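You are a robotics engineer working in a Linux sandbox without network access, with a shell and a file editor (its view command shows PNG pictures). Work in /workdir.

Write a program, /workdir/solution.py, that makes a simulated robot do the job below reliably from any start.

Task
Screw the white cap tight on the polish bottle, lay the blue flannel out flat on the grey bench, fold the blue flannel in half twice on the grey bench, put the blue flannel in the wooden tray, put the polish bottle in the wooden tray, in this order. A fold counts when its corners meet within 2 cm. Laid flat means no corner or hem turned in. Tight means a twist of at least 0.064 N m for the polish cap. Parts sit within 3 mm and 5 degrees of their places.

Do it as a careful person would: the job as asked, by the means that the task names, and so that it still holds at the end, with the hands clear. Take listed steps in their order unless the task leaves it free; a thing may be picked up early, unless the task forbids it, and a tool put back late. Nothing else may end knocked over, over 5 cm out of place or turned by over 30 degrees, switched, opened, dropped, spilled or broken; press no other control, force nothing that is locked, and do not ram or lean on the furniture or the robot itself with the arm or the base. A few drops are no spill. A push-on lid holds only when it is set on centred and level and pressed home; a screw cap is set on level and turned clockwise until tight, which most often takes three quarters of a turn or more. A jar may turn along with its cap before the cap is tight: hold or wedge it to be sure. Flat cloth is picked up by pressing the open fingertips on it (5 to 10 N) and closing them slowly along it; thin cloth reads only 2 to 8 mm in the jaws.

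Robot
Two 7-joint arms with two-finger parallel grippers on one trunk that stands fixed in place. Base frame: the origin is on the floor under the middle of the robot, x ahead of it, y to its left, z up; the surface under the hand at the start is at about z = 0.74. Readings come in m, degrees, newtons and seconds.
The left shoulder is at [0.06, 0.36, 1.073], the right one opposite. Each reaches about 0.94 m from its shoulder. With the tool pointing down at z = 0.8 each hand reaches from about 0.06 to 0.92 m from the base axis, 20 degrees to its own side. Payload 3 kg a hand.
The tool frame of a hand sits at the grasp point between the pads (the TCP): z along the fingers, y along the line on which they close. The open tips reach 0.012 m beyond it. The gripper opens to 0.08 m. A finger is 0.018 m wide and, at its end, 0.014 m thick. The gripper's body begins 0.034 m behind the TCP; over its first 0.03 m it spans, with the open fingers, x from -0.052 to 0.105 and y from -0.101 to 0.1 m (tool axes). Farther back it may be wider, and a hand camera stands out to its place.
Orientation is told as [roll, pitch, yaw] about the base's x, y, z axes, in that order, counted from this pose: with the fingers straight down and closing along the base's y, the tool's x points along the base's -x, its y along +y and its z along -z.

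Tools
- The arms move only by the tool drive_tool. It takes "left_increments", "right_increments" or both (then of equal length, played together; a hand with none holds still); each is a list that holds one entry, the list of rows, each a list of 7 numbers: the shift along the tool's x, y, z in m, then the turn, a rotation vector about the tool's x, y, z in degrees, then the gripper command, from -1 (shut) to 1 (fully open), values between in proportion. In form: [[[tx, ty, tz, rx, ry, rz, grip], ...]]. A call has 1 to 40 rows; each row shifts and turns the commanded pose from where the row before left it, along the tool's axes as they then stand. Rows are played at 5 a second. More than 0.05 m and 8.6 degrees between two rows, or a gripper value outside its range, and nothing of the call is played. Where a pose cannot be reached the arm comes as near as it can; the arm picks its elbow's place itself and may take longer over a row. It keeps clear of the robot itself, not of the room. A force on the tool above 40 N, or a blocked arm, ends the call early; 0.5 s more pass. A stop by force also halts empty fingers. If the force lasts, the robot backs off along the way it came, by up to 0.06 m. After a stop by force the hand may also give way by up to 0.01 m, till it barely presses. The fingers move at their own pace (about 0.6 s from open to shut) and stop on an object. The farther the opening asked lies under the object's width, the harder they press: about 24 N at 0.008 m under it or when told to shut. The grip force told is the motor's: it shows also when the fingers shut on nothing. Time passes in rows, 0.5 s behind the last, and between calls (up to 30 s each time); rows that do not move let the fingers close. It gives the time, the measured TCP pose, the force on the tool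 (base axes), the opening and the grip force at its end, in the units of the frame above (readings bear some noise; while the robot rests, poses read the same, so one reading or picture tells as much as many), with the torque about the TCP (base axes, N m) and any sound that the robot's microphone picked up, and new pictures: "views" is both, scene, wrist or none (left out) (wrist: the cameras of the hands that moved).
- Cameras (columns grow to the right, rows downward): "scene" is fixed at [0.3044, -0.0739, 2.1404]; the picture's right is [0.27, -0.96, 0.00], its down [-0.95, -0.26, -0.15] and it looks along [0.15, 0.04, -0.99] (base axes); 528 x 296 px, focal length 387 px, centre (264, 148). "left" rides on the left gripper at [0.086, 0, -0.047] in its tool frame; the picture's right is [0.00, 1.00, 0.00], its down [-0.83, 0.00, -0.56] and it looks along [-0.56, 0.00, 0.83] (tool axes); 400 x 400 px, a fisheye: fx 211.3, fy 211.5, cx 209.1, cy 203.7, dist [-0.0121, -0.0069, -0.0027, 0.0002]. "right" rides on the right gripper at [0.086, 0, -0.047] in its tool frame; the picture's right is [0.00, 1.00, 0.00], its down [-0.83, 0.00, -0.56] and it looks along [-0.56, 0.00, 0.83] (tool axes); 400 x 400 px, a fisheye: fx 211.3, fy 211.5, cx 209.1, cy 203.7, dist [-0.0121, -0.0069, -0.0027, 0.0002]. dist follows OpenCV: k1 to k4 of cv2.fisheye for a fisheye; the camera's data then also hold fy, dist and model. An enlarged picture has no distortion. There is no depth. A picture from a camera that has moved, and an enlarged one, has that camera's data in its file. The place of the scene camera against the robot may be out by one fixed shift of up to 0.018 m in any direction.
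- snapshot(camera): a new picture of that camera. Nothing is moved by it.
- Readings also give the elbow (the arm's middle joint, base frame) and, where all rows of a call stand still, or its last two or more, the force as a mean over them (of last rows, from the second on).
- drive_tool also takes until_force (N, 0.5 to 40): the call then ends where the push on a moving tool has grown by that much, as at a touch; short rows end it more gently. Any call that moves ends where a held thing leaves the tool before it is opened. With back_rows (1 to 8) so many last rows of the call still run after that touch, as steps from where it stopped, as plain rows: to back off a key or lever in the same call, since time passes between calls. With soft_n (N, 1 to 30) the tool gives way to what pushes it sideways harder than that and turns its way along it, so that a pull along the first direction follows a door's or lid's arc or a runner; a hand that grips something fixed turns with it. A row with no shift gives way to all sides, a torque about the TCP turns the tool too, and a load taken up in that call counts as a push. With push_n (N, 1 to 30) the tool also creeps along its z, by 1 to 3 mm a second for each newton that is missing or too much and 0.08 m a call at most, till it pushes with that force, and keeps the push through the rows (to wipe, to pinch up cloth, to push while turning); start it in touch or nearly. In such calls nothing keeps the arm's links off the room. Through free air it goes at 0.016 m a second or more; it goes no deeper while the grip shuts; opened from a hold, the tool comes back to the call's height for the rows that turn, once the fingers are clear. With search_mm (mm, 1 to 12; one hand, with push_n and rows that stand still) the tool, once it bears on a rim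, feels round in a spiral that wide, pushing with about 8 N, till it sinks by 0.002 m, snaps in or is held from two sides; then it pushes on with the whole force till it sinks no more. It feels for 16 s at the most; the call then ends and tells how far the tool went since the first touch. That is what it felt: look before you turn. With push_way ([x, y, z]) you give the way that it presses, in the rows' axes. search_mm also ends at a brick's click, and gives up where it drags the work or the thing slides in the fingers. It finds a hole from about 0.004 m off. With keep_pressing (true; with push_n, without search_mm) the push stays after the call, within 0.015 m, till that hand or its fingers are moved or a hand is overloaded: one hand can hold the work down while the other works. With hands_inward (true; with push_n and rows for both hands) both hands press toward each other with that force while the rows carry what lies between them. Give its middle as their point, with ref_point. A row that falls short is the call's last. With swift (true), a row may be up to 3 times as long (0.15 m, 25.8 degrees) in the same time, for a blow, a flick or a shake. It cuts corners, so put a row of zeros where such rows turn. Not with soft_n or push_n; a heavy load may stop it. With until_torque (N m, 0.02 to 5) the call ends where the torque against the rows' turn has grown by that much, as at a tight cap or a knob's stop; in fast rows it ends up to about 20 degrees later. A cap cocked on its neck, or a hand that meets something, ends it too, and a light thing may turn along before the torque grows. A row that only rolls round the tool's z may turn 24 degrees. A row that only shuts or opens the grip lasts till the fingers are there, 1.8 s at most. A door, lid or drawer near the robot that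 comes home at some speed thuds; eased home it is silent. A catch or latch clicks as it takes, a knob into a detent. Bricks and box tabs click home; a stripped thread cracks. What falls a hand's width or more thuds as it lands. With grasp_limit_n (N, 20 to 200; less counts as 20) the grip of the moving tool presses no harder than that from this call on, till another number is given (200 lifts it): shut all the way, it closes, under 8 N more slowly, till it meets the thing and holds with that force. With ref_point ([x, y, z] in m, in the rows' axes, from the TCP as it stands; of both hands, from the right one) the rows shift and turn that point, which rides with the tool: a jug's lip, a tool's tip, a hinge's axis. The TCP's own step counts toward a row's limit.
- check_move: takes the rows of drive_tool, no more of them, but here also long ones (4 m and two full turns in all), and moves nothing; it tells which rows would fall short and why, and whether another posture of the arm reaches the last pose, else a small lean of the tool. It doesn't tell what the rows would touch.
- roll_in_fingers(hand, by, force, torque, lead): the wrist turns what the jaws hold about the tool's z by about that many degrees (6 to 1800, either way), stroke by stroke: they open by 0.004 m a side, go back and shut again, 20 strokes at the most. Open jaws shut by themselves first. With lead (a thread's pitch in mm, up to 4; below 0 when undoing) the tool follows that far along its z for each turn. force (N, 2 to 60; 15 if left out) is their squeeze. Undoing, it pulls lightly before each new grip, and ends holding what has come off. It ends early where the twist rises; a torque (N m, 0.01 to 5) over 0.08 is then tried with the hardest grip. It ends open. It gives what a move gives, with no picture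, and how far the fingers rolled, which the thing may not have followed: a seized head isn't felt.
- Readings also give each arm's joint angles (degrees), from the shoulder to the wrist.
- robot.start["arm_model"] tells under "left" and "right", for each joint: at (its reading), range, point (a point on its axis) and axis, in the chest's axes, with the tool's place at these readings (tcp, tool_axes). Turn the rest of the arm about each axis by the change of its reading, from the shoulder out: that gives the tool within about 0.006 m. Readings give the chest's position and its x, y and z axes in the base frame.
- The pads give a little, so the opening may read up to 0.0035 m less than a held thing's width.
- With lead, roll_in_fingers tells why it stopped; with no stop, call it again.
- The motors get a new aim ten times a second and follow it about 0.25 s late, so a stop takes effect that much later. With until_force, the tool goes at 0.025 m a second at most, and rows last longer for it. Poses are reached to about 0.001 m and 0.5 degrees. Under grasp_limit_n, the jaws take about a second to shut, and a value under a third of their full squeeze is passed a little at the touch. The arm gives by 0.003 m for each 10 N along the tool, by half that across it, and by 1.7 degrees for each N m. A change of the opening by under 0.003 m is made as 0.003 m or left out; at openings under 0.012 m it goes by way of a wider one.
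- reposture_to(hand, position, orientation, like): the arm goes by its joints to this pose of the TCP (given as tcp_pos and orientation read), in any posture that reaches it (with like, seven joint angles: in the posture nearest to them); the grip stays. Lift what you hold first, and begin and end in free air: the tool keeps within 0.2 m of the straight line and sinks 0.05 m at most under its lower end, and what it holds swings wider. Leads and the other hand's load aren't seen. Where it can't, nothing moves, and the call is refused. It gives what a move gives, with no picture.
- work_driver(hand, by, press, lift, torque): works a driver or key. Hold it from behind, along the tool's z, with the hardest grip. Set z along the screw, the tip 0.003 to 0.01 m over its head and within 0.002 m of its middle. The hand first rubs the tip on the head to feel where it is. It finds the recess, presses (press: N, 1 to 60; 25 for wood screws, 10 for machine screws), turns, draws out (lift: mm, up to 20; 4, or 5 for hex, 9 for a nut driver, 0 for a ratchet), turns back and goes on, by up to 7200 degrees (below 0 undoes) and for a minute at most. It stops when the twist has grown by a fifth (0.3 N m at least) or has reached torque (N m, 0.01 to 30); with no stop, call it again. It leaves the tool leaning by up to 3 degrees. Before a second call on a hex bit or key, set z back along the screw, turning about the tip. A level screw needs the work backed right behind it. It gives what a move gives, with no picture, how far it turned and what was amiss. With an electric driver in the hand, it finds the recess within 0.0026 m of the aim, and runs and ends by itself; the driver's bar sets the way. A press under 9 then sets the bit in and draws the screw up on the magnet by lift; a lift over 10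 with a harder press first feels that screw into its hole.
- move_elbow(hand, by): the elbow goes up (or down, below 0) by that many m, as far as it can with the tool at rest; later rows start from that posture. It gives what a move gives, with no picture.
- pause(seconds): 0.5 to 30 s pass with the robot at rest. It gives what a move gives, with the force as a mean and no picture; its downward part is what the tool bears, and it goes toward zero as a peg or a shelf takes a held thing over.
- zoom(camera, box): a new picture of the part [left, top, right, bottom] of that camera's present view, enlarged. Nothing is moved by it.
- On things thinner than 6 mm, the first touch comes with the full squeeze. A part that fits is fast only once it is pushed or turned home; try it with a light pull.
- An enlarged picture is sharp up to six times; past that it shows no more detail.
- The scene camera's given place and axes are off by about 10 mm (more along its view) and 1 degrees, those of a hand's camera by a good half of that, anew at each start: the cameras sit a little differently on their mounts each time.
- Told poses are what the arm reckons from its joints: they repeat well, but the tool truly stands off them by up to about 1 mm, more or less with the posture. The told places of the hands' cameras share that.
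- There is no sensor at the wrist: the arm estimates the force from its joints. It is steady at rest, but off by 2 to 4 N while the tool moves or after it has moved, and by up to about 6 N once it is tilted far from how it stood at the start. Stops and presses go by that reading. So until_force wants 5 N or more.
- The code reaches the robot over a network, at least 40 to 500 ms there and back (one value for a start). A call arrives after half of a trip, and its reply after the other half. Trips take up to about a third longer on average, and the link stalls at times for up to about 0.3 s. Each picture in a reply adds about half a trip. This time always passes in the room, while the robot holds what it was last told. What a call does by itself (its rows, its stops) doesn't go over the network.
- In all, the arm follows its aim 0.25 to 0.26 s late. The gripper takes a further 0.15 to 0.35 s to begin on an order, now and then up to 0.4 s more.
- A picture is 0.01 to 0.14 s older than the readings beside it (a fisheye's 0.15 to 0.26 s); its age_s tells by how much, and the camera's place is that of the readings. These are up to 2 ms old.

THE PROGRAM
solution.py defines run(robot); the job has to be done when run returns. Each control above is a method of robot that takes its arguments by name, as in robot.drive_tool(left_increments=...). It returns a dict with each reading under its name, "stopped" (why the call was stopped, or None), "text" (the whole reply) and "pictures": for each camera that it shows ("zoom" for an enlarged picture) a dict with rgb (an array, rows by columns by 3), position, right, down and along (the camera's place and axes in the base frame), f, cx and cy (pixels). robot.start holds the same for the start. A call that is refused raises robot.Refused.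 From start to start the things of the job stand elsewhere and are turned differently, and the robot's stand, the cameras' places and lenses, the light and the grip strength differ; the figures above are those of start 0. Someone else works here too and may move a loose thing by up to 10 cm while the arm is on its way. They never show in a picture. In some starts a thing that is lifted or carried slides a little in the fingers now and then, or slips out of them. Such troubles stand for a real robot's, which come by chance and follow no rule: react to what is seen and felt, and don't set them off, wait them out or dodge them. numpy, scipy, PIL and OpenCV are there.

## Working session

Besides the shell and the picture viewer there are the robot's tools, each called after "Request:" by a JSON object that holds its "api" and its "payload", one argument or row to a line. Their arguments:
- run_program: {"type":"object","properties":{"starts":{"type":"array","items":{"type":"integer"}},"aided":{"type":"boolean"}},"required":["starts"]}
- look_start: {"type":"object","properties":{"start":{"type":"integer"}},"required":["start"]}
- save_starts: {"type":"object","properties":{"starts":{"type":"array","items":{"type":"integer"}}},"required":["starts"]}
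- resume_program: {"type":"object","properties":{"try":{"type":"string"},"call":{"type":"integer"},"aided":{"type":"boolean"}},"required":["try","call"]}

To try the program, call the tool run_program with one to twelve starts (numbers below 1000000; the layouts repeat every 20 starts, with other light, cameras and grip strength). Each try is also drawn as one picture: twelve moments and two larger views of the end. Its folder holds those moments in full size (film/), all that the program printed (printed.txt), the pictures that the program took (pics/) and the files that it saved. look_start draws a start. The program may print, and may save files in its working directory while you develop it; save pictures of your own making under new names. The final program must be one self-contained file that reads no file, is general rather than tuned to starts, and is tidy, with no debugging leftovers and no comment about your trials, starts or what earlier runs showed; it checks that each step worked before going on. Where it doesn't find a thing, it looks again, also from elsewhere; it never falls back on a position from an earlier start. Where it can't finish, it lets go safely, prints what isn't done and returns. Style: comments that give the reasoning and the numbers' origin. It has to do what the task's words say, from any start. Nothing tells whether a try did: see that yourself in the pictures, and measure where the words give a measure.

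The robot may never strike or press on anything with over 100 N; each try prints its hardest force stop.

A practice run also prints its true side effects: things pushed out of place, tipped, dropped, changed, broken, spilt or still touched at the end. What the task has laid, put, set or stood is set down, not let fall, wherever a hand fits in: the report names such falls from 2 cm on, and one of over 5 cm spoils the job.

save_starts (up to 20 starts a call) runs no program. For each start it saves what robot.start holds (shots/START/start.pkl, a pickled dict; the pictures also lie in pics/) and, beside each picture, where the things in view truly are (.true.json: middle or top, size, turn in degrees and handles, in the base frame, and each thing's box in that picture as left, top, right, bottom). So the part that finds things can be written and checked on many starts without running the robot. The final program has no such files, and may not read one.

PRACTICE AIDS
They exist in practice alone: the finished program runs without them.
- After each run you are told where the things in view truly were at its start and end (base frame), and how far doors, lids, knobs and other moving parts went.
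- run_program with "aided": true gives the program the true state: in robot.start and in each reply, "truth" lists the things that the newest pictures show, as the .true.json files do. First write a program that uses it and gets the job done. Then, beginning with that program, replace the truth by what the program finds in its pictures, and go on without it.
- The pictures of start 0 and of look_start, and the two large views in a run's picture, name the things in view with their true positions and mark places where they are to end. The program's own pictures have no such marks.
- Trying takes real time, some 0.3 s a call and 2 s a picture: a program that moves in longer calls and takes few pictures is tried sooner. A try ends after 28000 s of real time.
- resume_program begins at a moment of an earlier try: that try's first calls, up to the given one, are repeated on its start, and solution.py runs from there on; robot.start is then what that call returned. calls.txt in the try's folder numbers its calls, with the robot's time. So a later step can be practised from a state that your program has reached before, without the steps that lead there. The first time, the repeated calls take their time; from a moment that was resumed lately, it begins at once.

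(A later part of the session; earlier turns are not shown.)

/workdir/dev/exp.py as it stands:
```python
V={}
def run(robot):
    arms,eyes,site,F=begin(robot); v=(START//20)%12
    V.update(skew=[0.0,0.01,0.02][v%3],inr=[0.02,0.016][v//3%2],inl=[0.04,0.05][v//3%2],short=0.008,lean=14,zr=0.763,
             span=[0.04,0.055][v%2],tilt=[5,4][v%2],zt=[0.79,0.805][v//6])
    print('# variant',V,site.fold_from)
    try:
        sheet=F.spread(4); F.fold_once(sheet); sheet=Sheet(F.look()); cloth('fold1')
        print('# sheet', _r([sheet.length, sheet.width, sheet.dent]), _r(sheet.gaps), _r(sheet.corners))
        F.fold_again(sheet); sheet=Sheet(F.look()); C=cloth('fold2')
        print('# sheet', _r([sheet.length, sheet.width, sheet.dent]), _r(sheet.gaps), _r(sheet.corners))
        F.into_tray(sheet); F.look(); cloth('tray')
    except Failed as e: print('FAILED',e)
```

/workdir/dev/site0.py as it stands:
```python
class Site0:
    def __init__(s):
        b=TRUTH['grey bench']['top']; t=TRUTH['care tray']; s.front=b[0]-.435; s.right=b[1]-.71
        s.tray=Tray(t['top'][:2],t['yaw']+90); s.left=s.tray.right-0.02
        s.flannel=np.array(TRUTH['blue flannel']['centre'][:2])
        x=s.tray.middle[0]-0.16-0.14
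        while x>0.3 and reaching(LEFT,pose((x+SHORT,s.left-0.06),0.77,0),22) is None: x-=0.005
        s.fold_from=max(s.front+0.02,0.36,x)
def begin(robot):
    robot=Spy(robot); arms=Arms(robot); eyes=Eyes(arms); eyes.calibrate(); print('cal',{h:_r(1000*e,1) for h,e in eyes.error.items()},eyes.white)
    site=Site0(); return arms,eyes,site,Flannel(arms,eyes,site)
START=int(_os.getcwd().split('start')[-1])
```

```bash
cd /workdir; ls; ls dev src; wc -l src/* dev/*.py; cat dev/mk.sh; cat src/a_motion.py
```

```text
dev
pics
runs
shots
solution.py
src
start0
dev:
acc.py
ba.py
cal.py
cor.py
exp.py
exp029.py
exp030.py
exp_fold_conv.py
exp_mid1.py
flat9.py
fs.py
hook.py
keeps.py
lay.py
lib0.py
lib1.py
lib2.py
looks.pkl
looks.py
looks_all.py
m.png
m2.png
mk.sh
mont.py
ov.py
ov0.png
ov1.png
pair.py
pm.py
site0.py
src.py
st.py
t1.py
t2.py
t3.py
t4.py
t5.py
t6.py
var.py
vis.py

src:
a_motion.py
b_vision.py
c_cloth.py
   191 src/a_motion.py
   346 src/b_vision.py
   450 src/c_cloth.py
     8 dev/acc.py
    43 dev/ba.py
    38 dev/cal.py
    58 dev/cor.py
    13 dev/exp.py
   101 dev/exp029.py
    39 dev/exp030.py
    29 dev/exp_fold_conv.py
    43 dev/exp_mid1.py
    24 dev/flat9.py
     9 dev/fs.py
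    31 dev/hook.py
    17 dev/keeps.py
    13 dev/lay.py
    59 dev/lib0.py
    62 dev/lib1.py
    94 dev/lib2.py
    11 dev/looks.py
    11 dev/looks_all.py
    14 dev/mont.py
    16 dev/ov.py
    34 dev/pair.py
    16 dev/pm.py
    12 dev/site0.py
     9 dev/src.py
    14 dev/st.py
     9 dev/t1.py
    11 dev/t2.py
     9 dev/t3.py
    10 dev/t4.py
    14 dev/t5.py
    29 dev/t6.py
     2 dev/var.py
    19 dev/vis.py
  1908 total
cd /workdir; cat src/a_motion.py src/b_vision.py src/c_cloth.py dev/hook.py dev/site0.py dev/exp.py > solution.py; python3 -c "import ast;ast.parse(open('solution.py').read())"
import cv2
import numpy as np
from scipy.ndimage import gaussian_filter1d
from scipy.optimize import least_squares
from scipy.spatial.transform import Rotation

LEFT, RIGHT = HANDS = ("left", "right")
SIDE = {LEFT: 1, RIGHT: -1}
OTHER = {LEFT: RIGHT, RIGHT: LEFT}
SHOULDER = {h: np.array([0.06, 0.36 * SIDE[h], 1.073]) for h in HANDS}
BENCH = 0.74            # height of the bench top
TIPS = 0.012            # the fingertips reach this far beyond the TCP
CLEAR = 0.88            # TCP height at which the tips pass over all loose things


class Failed(Exception):
    """A step could not be done; the text says which."""


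# ---------------------------------------------------------------- geometry

def unit(v):
    return np.asarray(v, float) / np.linalg.norm(v)


def bearing(v):
    return float(np.degrees(np.arctan2(v[1], v[0])))


def heading(angle):
    return np.array([np.cos(np.radians(angle)), np.sin(np.radians(angle))])


def leftward(v):
    return np.array([-v[1], v[0]])


def wrap(angle):
    return (angle + 180) % 360 - 180


def pose(xy, z, yaw, lean=(0, 0)):
    """A hand's pose: TCP, yaw (not wrapped, so it tells the way the wrist is wound) and
    lean (level direction in which the fingers point, times their angle from straight down)."""
    return np.array([xy[0], xy[1], z, yaw, lean[0], lean[1]], float)


def moved(q, by=(0, 0), up=0.0, z=None, yaw=None, lean=None):
    return pose(q[:2] + by, q[2] + up if z is None else z,
                q[3] if yaw is None else yaw, q[4:] if lean is None else lean)


def tool_axes(q):
    turn = (Rotation.from_rotvec([q[5], -q[4], 0], degrees=True)
            * Rotation.from_euler("z", q[3], degrees=True))
    return turn.as_matrix() @ np.diag([-1.0, 1.0, -1.0])


def outward(hand, xy):
    return unit(np.asarray(xy)[:2] - SHOULDER[hand][:2])


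def yaw_fits(hand, xy, yaw, margin=12):
    """The last joint turns from -209 to 119 degrees, counted from the arm's direction."""
    return -209 + margin <= SIDE[hand] * (yaw - bearing(outward(hand, xy))) <= 119 - margin


def stretch(hand, q):
    """From the shoulder to the wrist's middle, which by the arm model lies 0.21 m behind
    the TCP and 0.088 m beside the tool's axis."""
    axis = tool_axes(q)[:, 2]
    arm = q[:3] - 0.21 * axis - SHOULDER[hand]
    along = arm @ axis
    return np.hypot(along, np.linalg.norm(arm - along * axis) - 0.088)


def in_reach(hand, q, spare=0.008):
    """The elbow's range lets the wrist be 0.213 to 0.719 m from the shoulder."""
    return 0.213 + 2 * spare <= stretch(hand, q) <= 0.719 - spare


def reaching(hand, q, most=45, way=None):
    """The pose, leaned just so far that the arm reaches it; None if `most` degrees won't do."""
    if way is None:
        way = outward(hand, q) * (1 if stretch(hand, q) > 0.4 else -1)
    for angle in range(most + 1):
        leaned = moved(q, lean=q[4:] + angle * way)
        if in_reach(hand, leaned):
            return leaned
    return None


def kept_over(q, height):
    """The pose, raised so far that the gripper's body and camera stay above this height."""
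    corners = np.array([[x, y, z] for x, side, z in ((-0.052, 0.03, -0.034), (-0.032, 0.1, -0.034),
                                                     (0.032, 0.1, -0.034), (0.11, 0.02, -0.04))
                        for y in (-side, side)])
    return moved(q, z=max(q[2], height - (corners @ tool_axes(q)[2]).min()))


def fitting_yaw(hand, xy, yaw, near):
    """The yaw, give or take whole turns, that the wrist can take and that is nearest to `near`."""
    fits = [y for y in wrap(yaw) + np.array([-360, 0, 360]) if yaw_fits(hand, xy, y)]
    return min(fits, key=lambda y: abs(y - near), default=None)


# ---------------------------------------------------------------- motion

class Arms:
    """Drives the hands through way points: a pose, (pose, opening) or (None, opening).
    A pose that is too far or too near for the arm is leaned into its reach."""

    def __init__(self, robot):
        self.robot = robot
        self.pose, self.width = {}, {}
        self.note(robot.start)
        self.opening = {h: 0.0 if robot.start[h + "_grasp_force"] > 3 else min(0.08, self.width[h])
                        for h in HANDS}

    def note(self, reply):
        self.reply = reply
        for hand in HANDS:
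            if hand + "_tcp_pos" not in reply:
                continue
            tcp = np.array(reply[hand + "_tcp_pos"])
            turn = Rotation.from_euler("xyz", reply[hand + "_orientation"], degrees=True)
            fingers = turn.apply([0, 0, -1.0])
            level = max(np.hypot(*fingers[:2]), 1e-9)
            lean = fingers[:2] / level * np.degrees(np.arctan2(level, -fingers[2]))
            upright = Rotation.from_rotvec([lean[1], -lean[0], 0], degrees=True).inv() * turn
            wound = bearing(outward(hand, tcp)) + SIDE[hand] * reply[hand + "_joint angles"][6]
            yaw = wound + wrap(upright.as_rotvec(degrees=True)[2] - wound)
            self.pose[hand] = pose(tcp, tcp[2], yaw, lean)
            self.width[hand] = reply[hand + "_width"]
        return reply

    def rows(self, paths, step, turn):
        here = {h: self.pose[h] for h in paths}
        opening = dict(self.opening)
        rows = {h: [] for h in paths}
        for k in range(max(map(len, paths.values()))):
            way = {}
            for hand, path in paths.items():
                point = path[min(k, len(path) - 1)]
                goal, width = point if isinstance(point, tuple) else (point, None)
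                leaned = None if goal is None else reaching(hand, goal)
                way[hand] = np.zeros(6) if goal is None else (goal if leaned is None else leaned) - here[hand]
                opening[hand] = opening[hand] if width is None else width
            count = int(np.ceil(max(1, *(max(np.linalg.norm(w[:3]) / step, np.linalg.norm(w[3:]) / turn)
                                         for w in way.values()))))
            for hand in paths:
                for _ in range(count):
                    axes = tool_axes(here[hand])
                    here[hand] = here[hand] + way[hand] / count
                    spin = Rotation.from_matrix(axes.T @ tool_axes(here[hand])).as_rotvec(degrees=True)
                    shift = axes.T @ way[hand][:3] / count
                    rows[hand].append([float(v) for v in (*shift, *spin, opening[hand] / 0.04 - 1)])
        return rows

    def can(self, paths):
        """Whether the arms reach the whole way without meeting each other or the trunk."""
        rows = self.rows(paths, 0.1, 20)
        reply = self.robot.check_move(**{h + "_increments": [r[:40]] for h, r in rows.items()})
        return "short" not in reply["text"]

    def go(self, paths, step=0.045, turn=7.5, look=False, **options):
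        """True if the way was gone to its end."""
        rows = self.rows(paths, step, turn)
        if look:
            # a still row lets the arm settle, as the picture is older than the readings
            rows = {h: r + [[0.0] * 6 + r[-1][6:]] for h, r in rows.items()}
        count = len(next(iter(rows.values())))
        for first in range(0, count, 40):
            part = {h + "_increments": [r[first:first + 40]] for h, r in rows.items()}
            if look and first + 40 >= count:
                part["views"] = "wrist"
            reply = self.note(self.robot.drive_tool(**part, **options))
            for hand in paths:
                self.opening[hand] = (rows[hand][first:first + 40][-1][6] + 1) * 0.04
            if reply["stopped"] or "out of reach" in reply["text"]:
                return False
        return True

    def must(self, paths, **options):
        if not self.go(paths, **options):
            raise Blocked(self.reply["stopped"] or "a pose was out of reach")


class Blocked(Failed):
    """A move ended early."""
```

```bash
cd /workdir; cat src/b_vision.py
```

```text
# ---------------------------------------------------------------- cameras

def project(picture, points):
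    ray = np.asarray(points, float) - picture["position"]
    x, y, z = ray @ picture["right"], ray @ picture["down"], ray @ picture["along"]
    if picture.get("model") == "fisheye":
        radius = np.hypot(x, y) + 1e-12
        angle = np.arctan2(radius, z)
        scale = angle * np.polyval([*picture["dist"][::-1], 1], angle ** 2) / radius
    else:
        scale = 1 / np.maximum(z, 1e-6)
    return np.stack([picture["cx"] + picture["f"] * x * scale,
                     picture["cy"] + picture.get("fy", picture["f"]) * y * scale], -1)


def remounted(picture, axes, error):
    """The picture with its camera shifted (in tool axes) and rolled by the mount's error."""
    roll = Rotation.from_rotvec(picture["along"] * error[3]).as_matrix()
    return dict(picture, position=picture["position"] + axes @ error[:3],
                right=roll @ picture["right"], down=roll @ picture["down"])


def mount_error(pictures, q):
    """Where a hand's camera truly sits, from the open pads in pictures taken at different places.

    The pads are the only thing that is dark in all of them. The point used is where a pad's
    end meets its innermost bulge; (0.0065, +-0.0368, 0.011) is that point in the tool frame."""
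    axes = tool_axes(q)
    marks = q[:3] + np.array([[0.0065, -0.0368, 0.011], [0.0065, 0.0368, 0.011]]) @ axes.T
    grey = np.max([p["rgb"].mean(2) / np.median(p["rgb"][100:300, 100:300]) for p in pictures], 0)
    grey = cv2.GaussianBlur(grey, (0, 0), 0.7)
    seen = []
    for side in (-1, 1):
        corner = project(pictures[-1], q[:3] + axes @ [0, side * 0.043, 0.003]).astype(int) - 45
        patch = cv2.resize(grey[corner[1]:corner[1] + 90, corner[0]:corner[0] + 90], None,
                           fx=4, fy=4, interpolation=cv2.INTER_CUBIC)
        dark = patch < 0.52 * np.percentile(patch, 4) + 0.48 * np.median(patch)
        dark = cv2.morphologyEx(dark.astype("u1"), cv2.MORPH_OPEN, disc(25))
        _, labels, stats, middles = cv2.connectedComponentsWithStats(dark)
        weight = stats[1:, cv2.CC_STAT_AREA] / (1 + ((middles[1:] - 180) ** 2).sum(1) / 100 ** 2)
        if len(weight) == 0:
            return None
        rows, columns = np.nonzero(labels == 1 + np.argmax(weight))
        if not 8000 < len(rows) < 30000:        # a pad covers about 28 x 42 px, here 4 times enlarged
            return None
        end = np.percentile(rows, 2)
        bulge = np.percentile(columns[rows < end + 104], 50 - 48 * side)
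        seen.append(corner + (np.array([bulge, end]) + 0.5) / 4 - 0.5)

    def misfit(error):
        off = project(remounted(pictures[-1], axes, error), marks) - seen
        return np.append(off.ravel() / 0.7, error / spread)

    spread = np.array([0.005, 0.005, 0.005, 0.009])     # of the mounts, in m and radians
    fit = least_squares(misfit, np.zeros(4), x_scale=spread)
    return fit.x if fit.cost < 11 else None


def disc(size):
    return cv2.getStructuringElement(cv2.MORPH_ELLIPSE, (size, size))


class Plan:
    """A picture redrawn as seen from straight above, true to scale at one height."""

    def __init__(self, pictures, middle, half, z=BENCH + 0.002, grain=0.001):
        self.grain, self.z = grain, z
        self.origin = np.asarray(middle, float)[:2] - half
        size = np.round(2 * np.broadcast_to(half, 2) / grain).astype(int)
        self.xy = self.place(np.stack(np.meshgrid(np.arange(size[0]), np.arange(size[1])), -1))
        points = np.dstack([self.xy, np.full(self.xy.shape[:2], z)])
        self.rgb = np.zeros((size[1], size[0], 3), "f4")
        self.seen = np.zeros((size[1], size[0]), bool)
        for picture in pictures:
            pixel = project(picture, points).astype("f4")
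            height, width = picture["rgb"].shape[:2]
            inside = (pixel > 1).all(-1) & (pixel < [width - 2, height - 2]).all(-1)
            inside &= open_view(picture, points)
            rgb = cv2.remap(picture["rgb"], pixel[..., 0], pixel[..., 1], cv2.INTER_CUBIC)
            self.rgb[inside] = rgb[inside]
            self.seen |= inside

    def place(self, pixel):
        return self.origin + (np.asarray(pixel) + 0.5) * self.grain

    def tint(self, white):
        """Logarithms of red and of blue over green, less those of the grey bench."""
        return tints(cv2.GaussianBlur(self.rgb, (0, 0), 0.8)) - white

    def outlines(self, mask):
        """The outlines of a mask's blobs in the base frame, the largest first."""
        found = cv2.findContours(mask.astype("u1"), cv2.RETR_EXTERNAL, cv2.CHAIN_APPROX_NONE)[0]
        return [self.place(c[:, 0]) for c in sorted(found, key=cv2.contourArea, reverse=True)]


def open_view(picture, points):
    """Which points lie within the lens's circle and short of the fingers, 14 degrees below its axis."""
    ray = points - picture["position"]
    along = ray @ picture["along"]
    return (along > 0.59 * np.linalg.norm(ray, axis=-1)) & (ray @ picture["down"] < 0.25 * along)


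def tints(rgb):
    level = np.log(np.asarray(rgb, "f4") + 8)
    return level[..., [0, 2]] - level[..., [1]]


def area(outline):
    return cv2.contourArea(np.asarray(outline, "f4"))


# ---------------------------------------------------------------- the flannel in pictures

def blue_mask(plan, white):
    """The flannel is 0.75 bluer than red, so its edge lies at half that; the sheen on its
    ridges brings it down to 0.2. Teal things are no bluer than they are green."""
    tint = plan.tint(white)
    blueness = (tint[..., 1] - tint[..., 0]) * (plan.seen & (tint[..., 1] > 0.04))
    sheen = cv2.erode((blueness > 0.18).astype("u1"), disc(5))
    return cv2.morphologyEx((blueness > 0.38) | sheen, cv2.MORPH_CLOSE, disc(3))


def flannel_outline(plan, white):
    """The outline of the largest blue patch, a point each millimetre, counter-clockwise."""
    found = plan.outlines(blue_mask(plan, white))
    if not found or area(found[0]) < 0.02 ** 2:
        return None
    line = gaussian_filter1d(found[0], 1.0, axis=0, mode="wrap")
    if cv2.contourArea(line.astype("f4"), True) < 0:
        line = line[::-1]
    line = np.vstack([line, line[:1]])
    length = np.append(0, np.cumsum(np.linalg.norm(np.diff(line, axis=0), axis=1)))
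    steps = np.arange(0, length[-1], 0.001)
    return np.stack([np.interp(steps, length, line[:, k]) for k in (0, 1)], 1)


BLUNT = 3.0      # the flaw from which a bend no longer passes for a corner


class Corner:
    """A corner of an outline: tip, way (unit bisector, inward), angle, index on the outline,
    and flaw: about 1 or less for a cut corner lying flat, more for the rounded bend of a fold."""

    def __init__(self, outline, index):
        hems, bend = [], 0
        for side in (-1, 1):
            hem = outline[(index + side * np.arange(4, 25)) % len(outline)]
            middle = hem.mean(0)
            along, across = np.linalg.svd(hem - middle)[2]
            hems.append((middle, along * np.sign(along @ (middle - outline[index]))))
            bend = max(bend, np.abs((hem - middle) @ across).max())
        (a, along_a), (b, along_b) = hems
        self.tip = a + along_a * np.linalg.lstsq(np.c_[along_a, -along_b], b - a, rcond=None)[0][0]
        self.way = unit(along_a + along_b)
        self.angle = np.degrees(np.arccos(np.clip(along_a @ along_b, -1, 1)))
        self.index = index
        blunt = np.linalg.norm(outline - self.tip, axis=1).min()
        self.flaw = abs(self.angle - 90) / 25 + bend / 0.001 + max(0, blunt - 0.002) / 0.002


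def corners_of(outline, arm=12, widest=135):
    """Where the outline bends outward by more than 45 degrees within `arm` millimetres."""
    back, ahead = np.roll(outline, arm, 0) - outline, np.roll(outline, -arm, 0) - outline
    cross = ahead[:, 0] * back[:, 1] - ahead[:, 1] * back[:, 0]
    angle = np.degrees(np.arctan2(cross, (back * ahead).sum(1))) % 360
    sharpest = np.min([np.roll(angle, k) for k in range(-arm, arm + 1)], 0)
    return [Corner(outline, i) for i in np.nonzero((angle < widest) & (angle == sharpest))[0]]


def holds_on(outline):
    """The places to pinch: corners, blunt bends, under which a corner is often tucked, and
    the place that the left hand reaches best."""
    found = [c for c in corners_of(outline) if c.flaw < BLUNT]
    nearest = np.linalg.norm(outline - SHOULDER[LEFT][:2], axis=1).argmin()
    for bend in corners_of(outline, 40) + [Corner(outline, nearest)]:
        tip = outline[bend.index]
        if all(np.linalg.norm(c.tip - tip) > 0.035 for c in found):
            bend.tip, bend.flaw = tip, BLUNT
            bend.way = leftward(unit(outline[(bend.index + 25) % len(outline)] - outline[bend.index - 25]))
            found.append(bend)
    return found


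class Sheet:
    """Straight lines through the four sides of an outline. Their `corners` come in the order
    near left, near right, far right, far left; `gaps` tells how far the cloth stays off each,
    and `dent` how far it strays from the lines elsewhere."""

    def __init__(self, outline):
        box = cv2.boxPoints(cv2.minAreaRect(outline.astype("f4"))).astype(float)
        box = box[np.argsort([(bearing(p - box.mean(0)) - 90) % 360 for p in box])]
        sides = np.roll(box, -1, 0) - box
        depths = np.array([(outline - a) @ leftward(unit(side)) for a, side in zip(box, sides)])
        normals, offsets = [], []
        for k, (a, side) in enumerate(zip(box, sides)):
            hem = outline[(depths.argmin(0) == k) & (np.abs((outline - a) @ side / (side @ side) - 0.5) < 0.38)]
            line = [*unit(side), *a]
            if len(hem) > 20:
                line = cv2.fitLine((1000 * hem).astype("f4"), cv2.DIST_HUBER, 0, 0.01, 0.01).ravel() / [1, 1, 1000, 1000]
            normals.append(leftward(line[:2]))
            offsets.append(normals[-1] @ line[2:])
        normals, offsets = np.array(normals), np.array(offsets)
        self.place(np.array([np.linalg.lstsq(normals[[k - 1, k]], offsets[[k - 1, k]], rcond=None)[0]
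                             for k in range(4)]))
        to_corners = np.linalg.norm(outline[:, None] - self.corners, axis=-1)
        self.gaps = to_corners.min(0)
        self.dent = np.abs(outline @ normals.T - offsets).min(1)[to_corners.min(1) > 0.05].max(initial=0)
        self.outline = outline

    def place(self, corners):
        self.corners, self.middle = corners, corners.mean(0)
        lengthwise = (corners[2] + corners[3] - corners[0] - corners[1]) / 2
        self.ahead, self.length = unit(lengthwise), np.linalg.norm(lengthwise)
        self.left = leftward(self.ahead)
        self.width = (corners[0] + corners[3] - corners[1] - corners[2]) @ self.left / 2


def edge_along(outline, point, way):
    """Where the outline is met on going from `point` along `way`, over a fingertip's width."""
    ahead, aside = ((outline - point) @ np.c_[way, leftward(way)]).T
    met = ahead[(np.abs(aside) < 0.008) & (ahead > 0)]
    if len(met) == 0:
        raise Failed("an edge of the flannel is not to be seen")
    return point + way * np.median(met[met < met.min() + 0.015])


# ---------------------------------------------------------------- the hard things in pictures

TRAY = np.array([0.32, 0.235])      # outside; its rim is 0.025 high and 0.005 thick
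RIM, FLOOR = BENCH + 0.025, BENCH + 0.005
CAP_RADIUS, CAP_HEIGHT = 0.0125, 0.017
NECK = BENCH + 0.1055               # the white insert in the bottle's mouth, 0.0165 across
CAPPED = BENCH + 0.108              # the top of the cap once it is screwed down
BOTTLE_RADIUS = 0.021


def grey_mask(plan, white):
    """The bare bench: no tint, and neither much darker nor much lighter than most of it."""
    level = cv2.GaussianBlur(plan.rgb.mean(2), (0, 0), 0.8)
    plain = plan.seen & (np.abs(plan.tint(white)).max(2) < 0.07)
    usual = np.percentile(level[plain], 60) if plain.any() else 1
    return plain & (level > 0.55 * usual) & (level < 1.35 * usual)


def front_edge(picture, white):
    """The x of the bench's front edge, where the largest grey patch ends toward the robot."""
    plan = Plan([picture], (0.42, picture["position"][1]), (0.27, 0.2), z=BENCH, grain=0.002)
    grey = cv2.morphologyEx(grey_mask(plan, white).astype("u1"), cv2.MORPH_OPEN, disc(9))
    _, labels, stats, _ = cv2.connectedComponentsWithStats(grey)
    bench = labels == 1 + np.argmax(stats[1:, cv2.CC_STAT_AREA])
    return plan.origin[0] + plan.grain * np.median(bench.argmax(1)[bench.any(1)])


class Tray:
    """`along` points down its length, away from the robot, and `across` to its left."""

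    def __init__(self, middle, yaw):
        self.middle, self.along, self.across = np.array(middle), heading(yaw), heading(yaw + 90)
        self.right = self.at(0, -TRAY[1] / 2)[1] - TRAY[0] / 2 * abs(self.along[1])

    def at(self, along, across):
        return self.middle + along * self.along + across * self.across

    def local(self, points):
        return (np.asarray(points) - self.middle) @ np.c_[self.along, self.across]

    def outside(self, points):
        return (np.abs(self.local(points)) - TRAY / 2).max(-1)


def find_tray(picture, white):
    """Fits the tray's outline to a dark brown patch: red 0.37 over green, where the light
    wood of the next bench has 0.17. The flannel may lie in it."""
    plan = Plan([picture], (0.7, picture["position"][1]), (0.38, 0.5), z=RIM, grain=0.002)
    tint = plan.tint(white)
    brown = plan.seen & (tint[..., 0] > 0.24) & (tint[..., 1] < -0.1)
    inner = cv2.erode(plan.seen.astype("u1"), disc(7))
    for outline in plan.outlines(cv2.morphologyEx(brown.astype("u1"), cv2.MORPH_CLOSE, disc(3)))[:3]:
        column, row = ((outline - plan.origin) / plan.grain).astype(int).T
        edge = outline[inner[row, column] > 0]
        middle, _, yaw = cv2.minAreaRect(outline.astype("f4"))
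        if len(edge) < 150:
            continue
        fit = least_squares(lambda p: Tray(p[:2], p[2]).outside(edge) + 0.001, [*middle, (yaw + 45) % 90 - 45],
                            loss="cauchy", f_scale=0.004, x_scale=[0.01, 0.01, 3])
        tray = Tray(fit.x[:2], fit.x[2])
        on_rim = tray.local(edge[np.abs(fit.fun) < 0.008])
        if len(on_rim) > 0.5 * len(edge) and np.all(np.ptp(on_rim, axis=0) > (0.1, 0.21)):
            return tray
    return None


def white_discs(picture, white, middle, half, z, radius):
    """Middles of white discs of this radius at this height, the clearest first. A third of
    the rim may be faint, since a cap's white wall adjoins its top on the camera's side."""
    plan = Plan([picture], middle, half, z, 0.0005 if half < 0.08 else 0.001)
    level = cv2.GaussianBlur(np.log(np.maximum(plan.rgb[..., 2], 0) + 8), (0, 0), 0.7)
    ways = heading(np.arange(0, 360, 15)).T

    def ring(image, size):
        return np.array([cv2.warpAffine(image, np.c_[np.eye(2), -way * size / plan.grain], image.shape[::-1])
                         for way in ways])

    score = np.sort(ring(level, radius - 0.003) - ring(level, radius + 0.003), 0)[8]
    plain = (plan.seen & (np.abs(plan.tint(white)).max(2) < 0.12)).astype("f4")
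    score *= (ring(plain, radius / 2).mean(0) > 0.8) & (ring(plan.seen.astype("f4"), radius + 0.004).min(0) > 0.9)
    steps = ring(level, radius - 0.001) - ring(level, radius + 0.001)
    near = int(0.007 / plan.grain)
    peaks = np.argwhere((score > 0.1) & (score == cv2.dilate(score, disc(3 * near | 1))))
    found = []
    for row, column in sorted(peaks, key=lambda p: -score[tuple(p)]):
        part = np.s_[row - near:row + near + 1, column - near:column + near + 1]
        free = ways @ unit(plan.xy[row, column] - picture["position"][:2]) > -0.3
        fit = np.tanh(steps[free][(np.s_[:], *part)] / 0.3).mean(0)
        weight = np.maximum(fit - 0.85 * fit.max(), 1e-6)
        found.append(np.average(plan.xy[part].reshape(-1, 2), 0, weight.ravel()))
    return found


def colours_at(picture, white, points):
    pixel = project(picture, points).astype("f4")[None]
    return tints(cv2.remap(picture["rgb"], pixel[..., 0], pixel[..., 1], cv2.INTER_LINEAR)[0]) - white


def circle(xy, radius, z):
    return np.array([[*(xy[:2] + radius * heading(a)), z] for a in range(0, 360, 15)])


def find_bottle(picture, white, middle, half, capped):
    """The bottle is a white top over an amber shoulder, 1.0 redder than blue; the tray has 0.6."""
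    z, radius = (CAPPED, CAP_RADIUS) if capped else (NECK, 0.0082)
    for xy in white_discs(picture, white, middle, half, z, radius):
        tint = colours_at(picture, white, circle(xy, 0.017, BENCH + 0.075))
        if np.mean((tint[:, 0] - tint[:, 1] > 0.72) & (tint[:, 1] < -0.25)) > 0.5:
            return xy
    return None


def find_caps(picture, white, middle, half):
    """White discs with plain bench round them."""
    for xy in white_discs(picture, white, middle, half, BENCH + CAP_HEIGHT, CAP_RADIUS):
        plain = [np.mean(np.abs(colours_at(picture, white, circle(xy, radius, z))).max(1) < 0.12)
                 for radius, z in ((0.017, BENCH + CAP_HEIGHT), (0.03, BENCH))]
        if plain[0] > 0.8 and plain[1] > 0.5:
            yield xy
```

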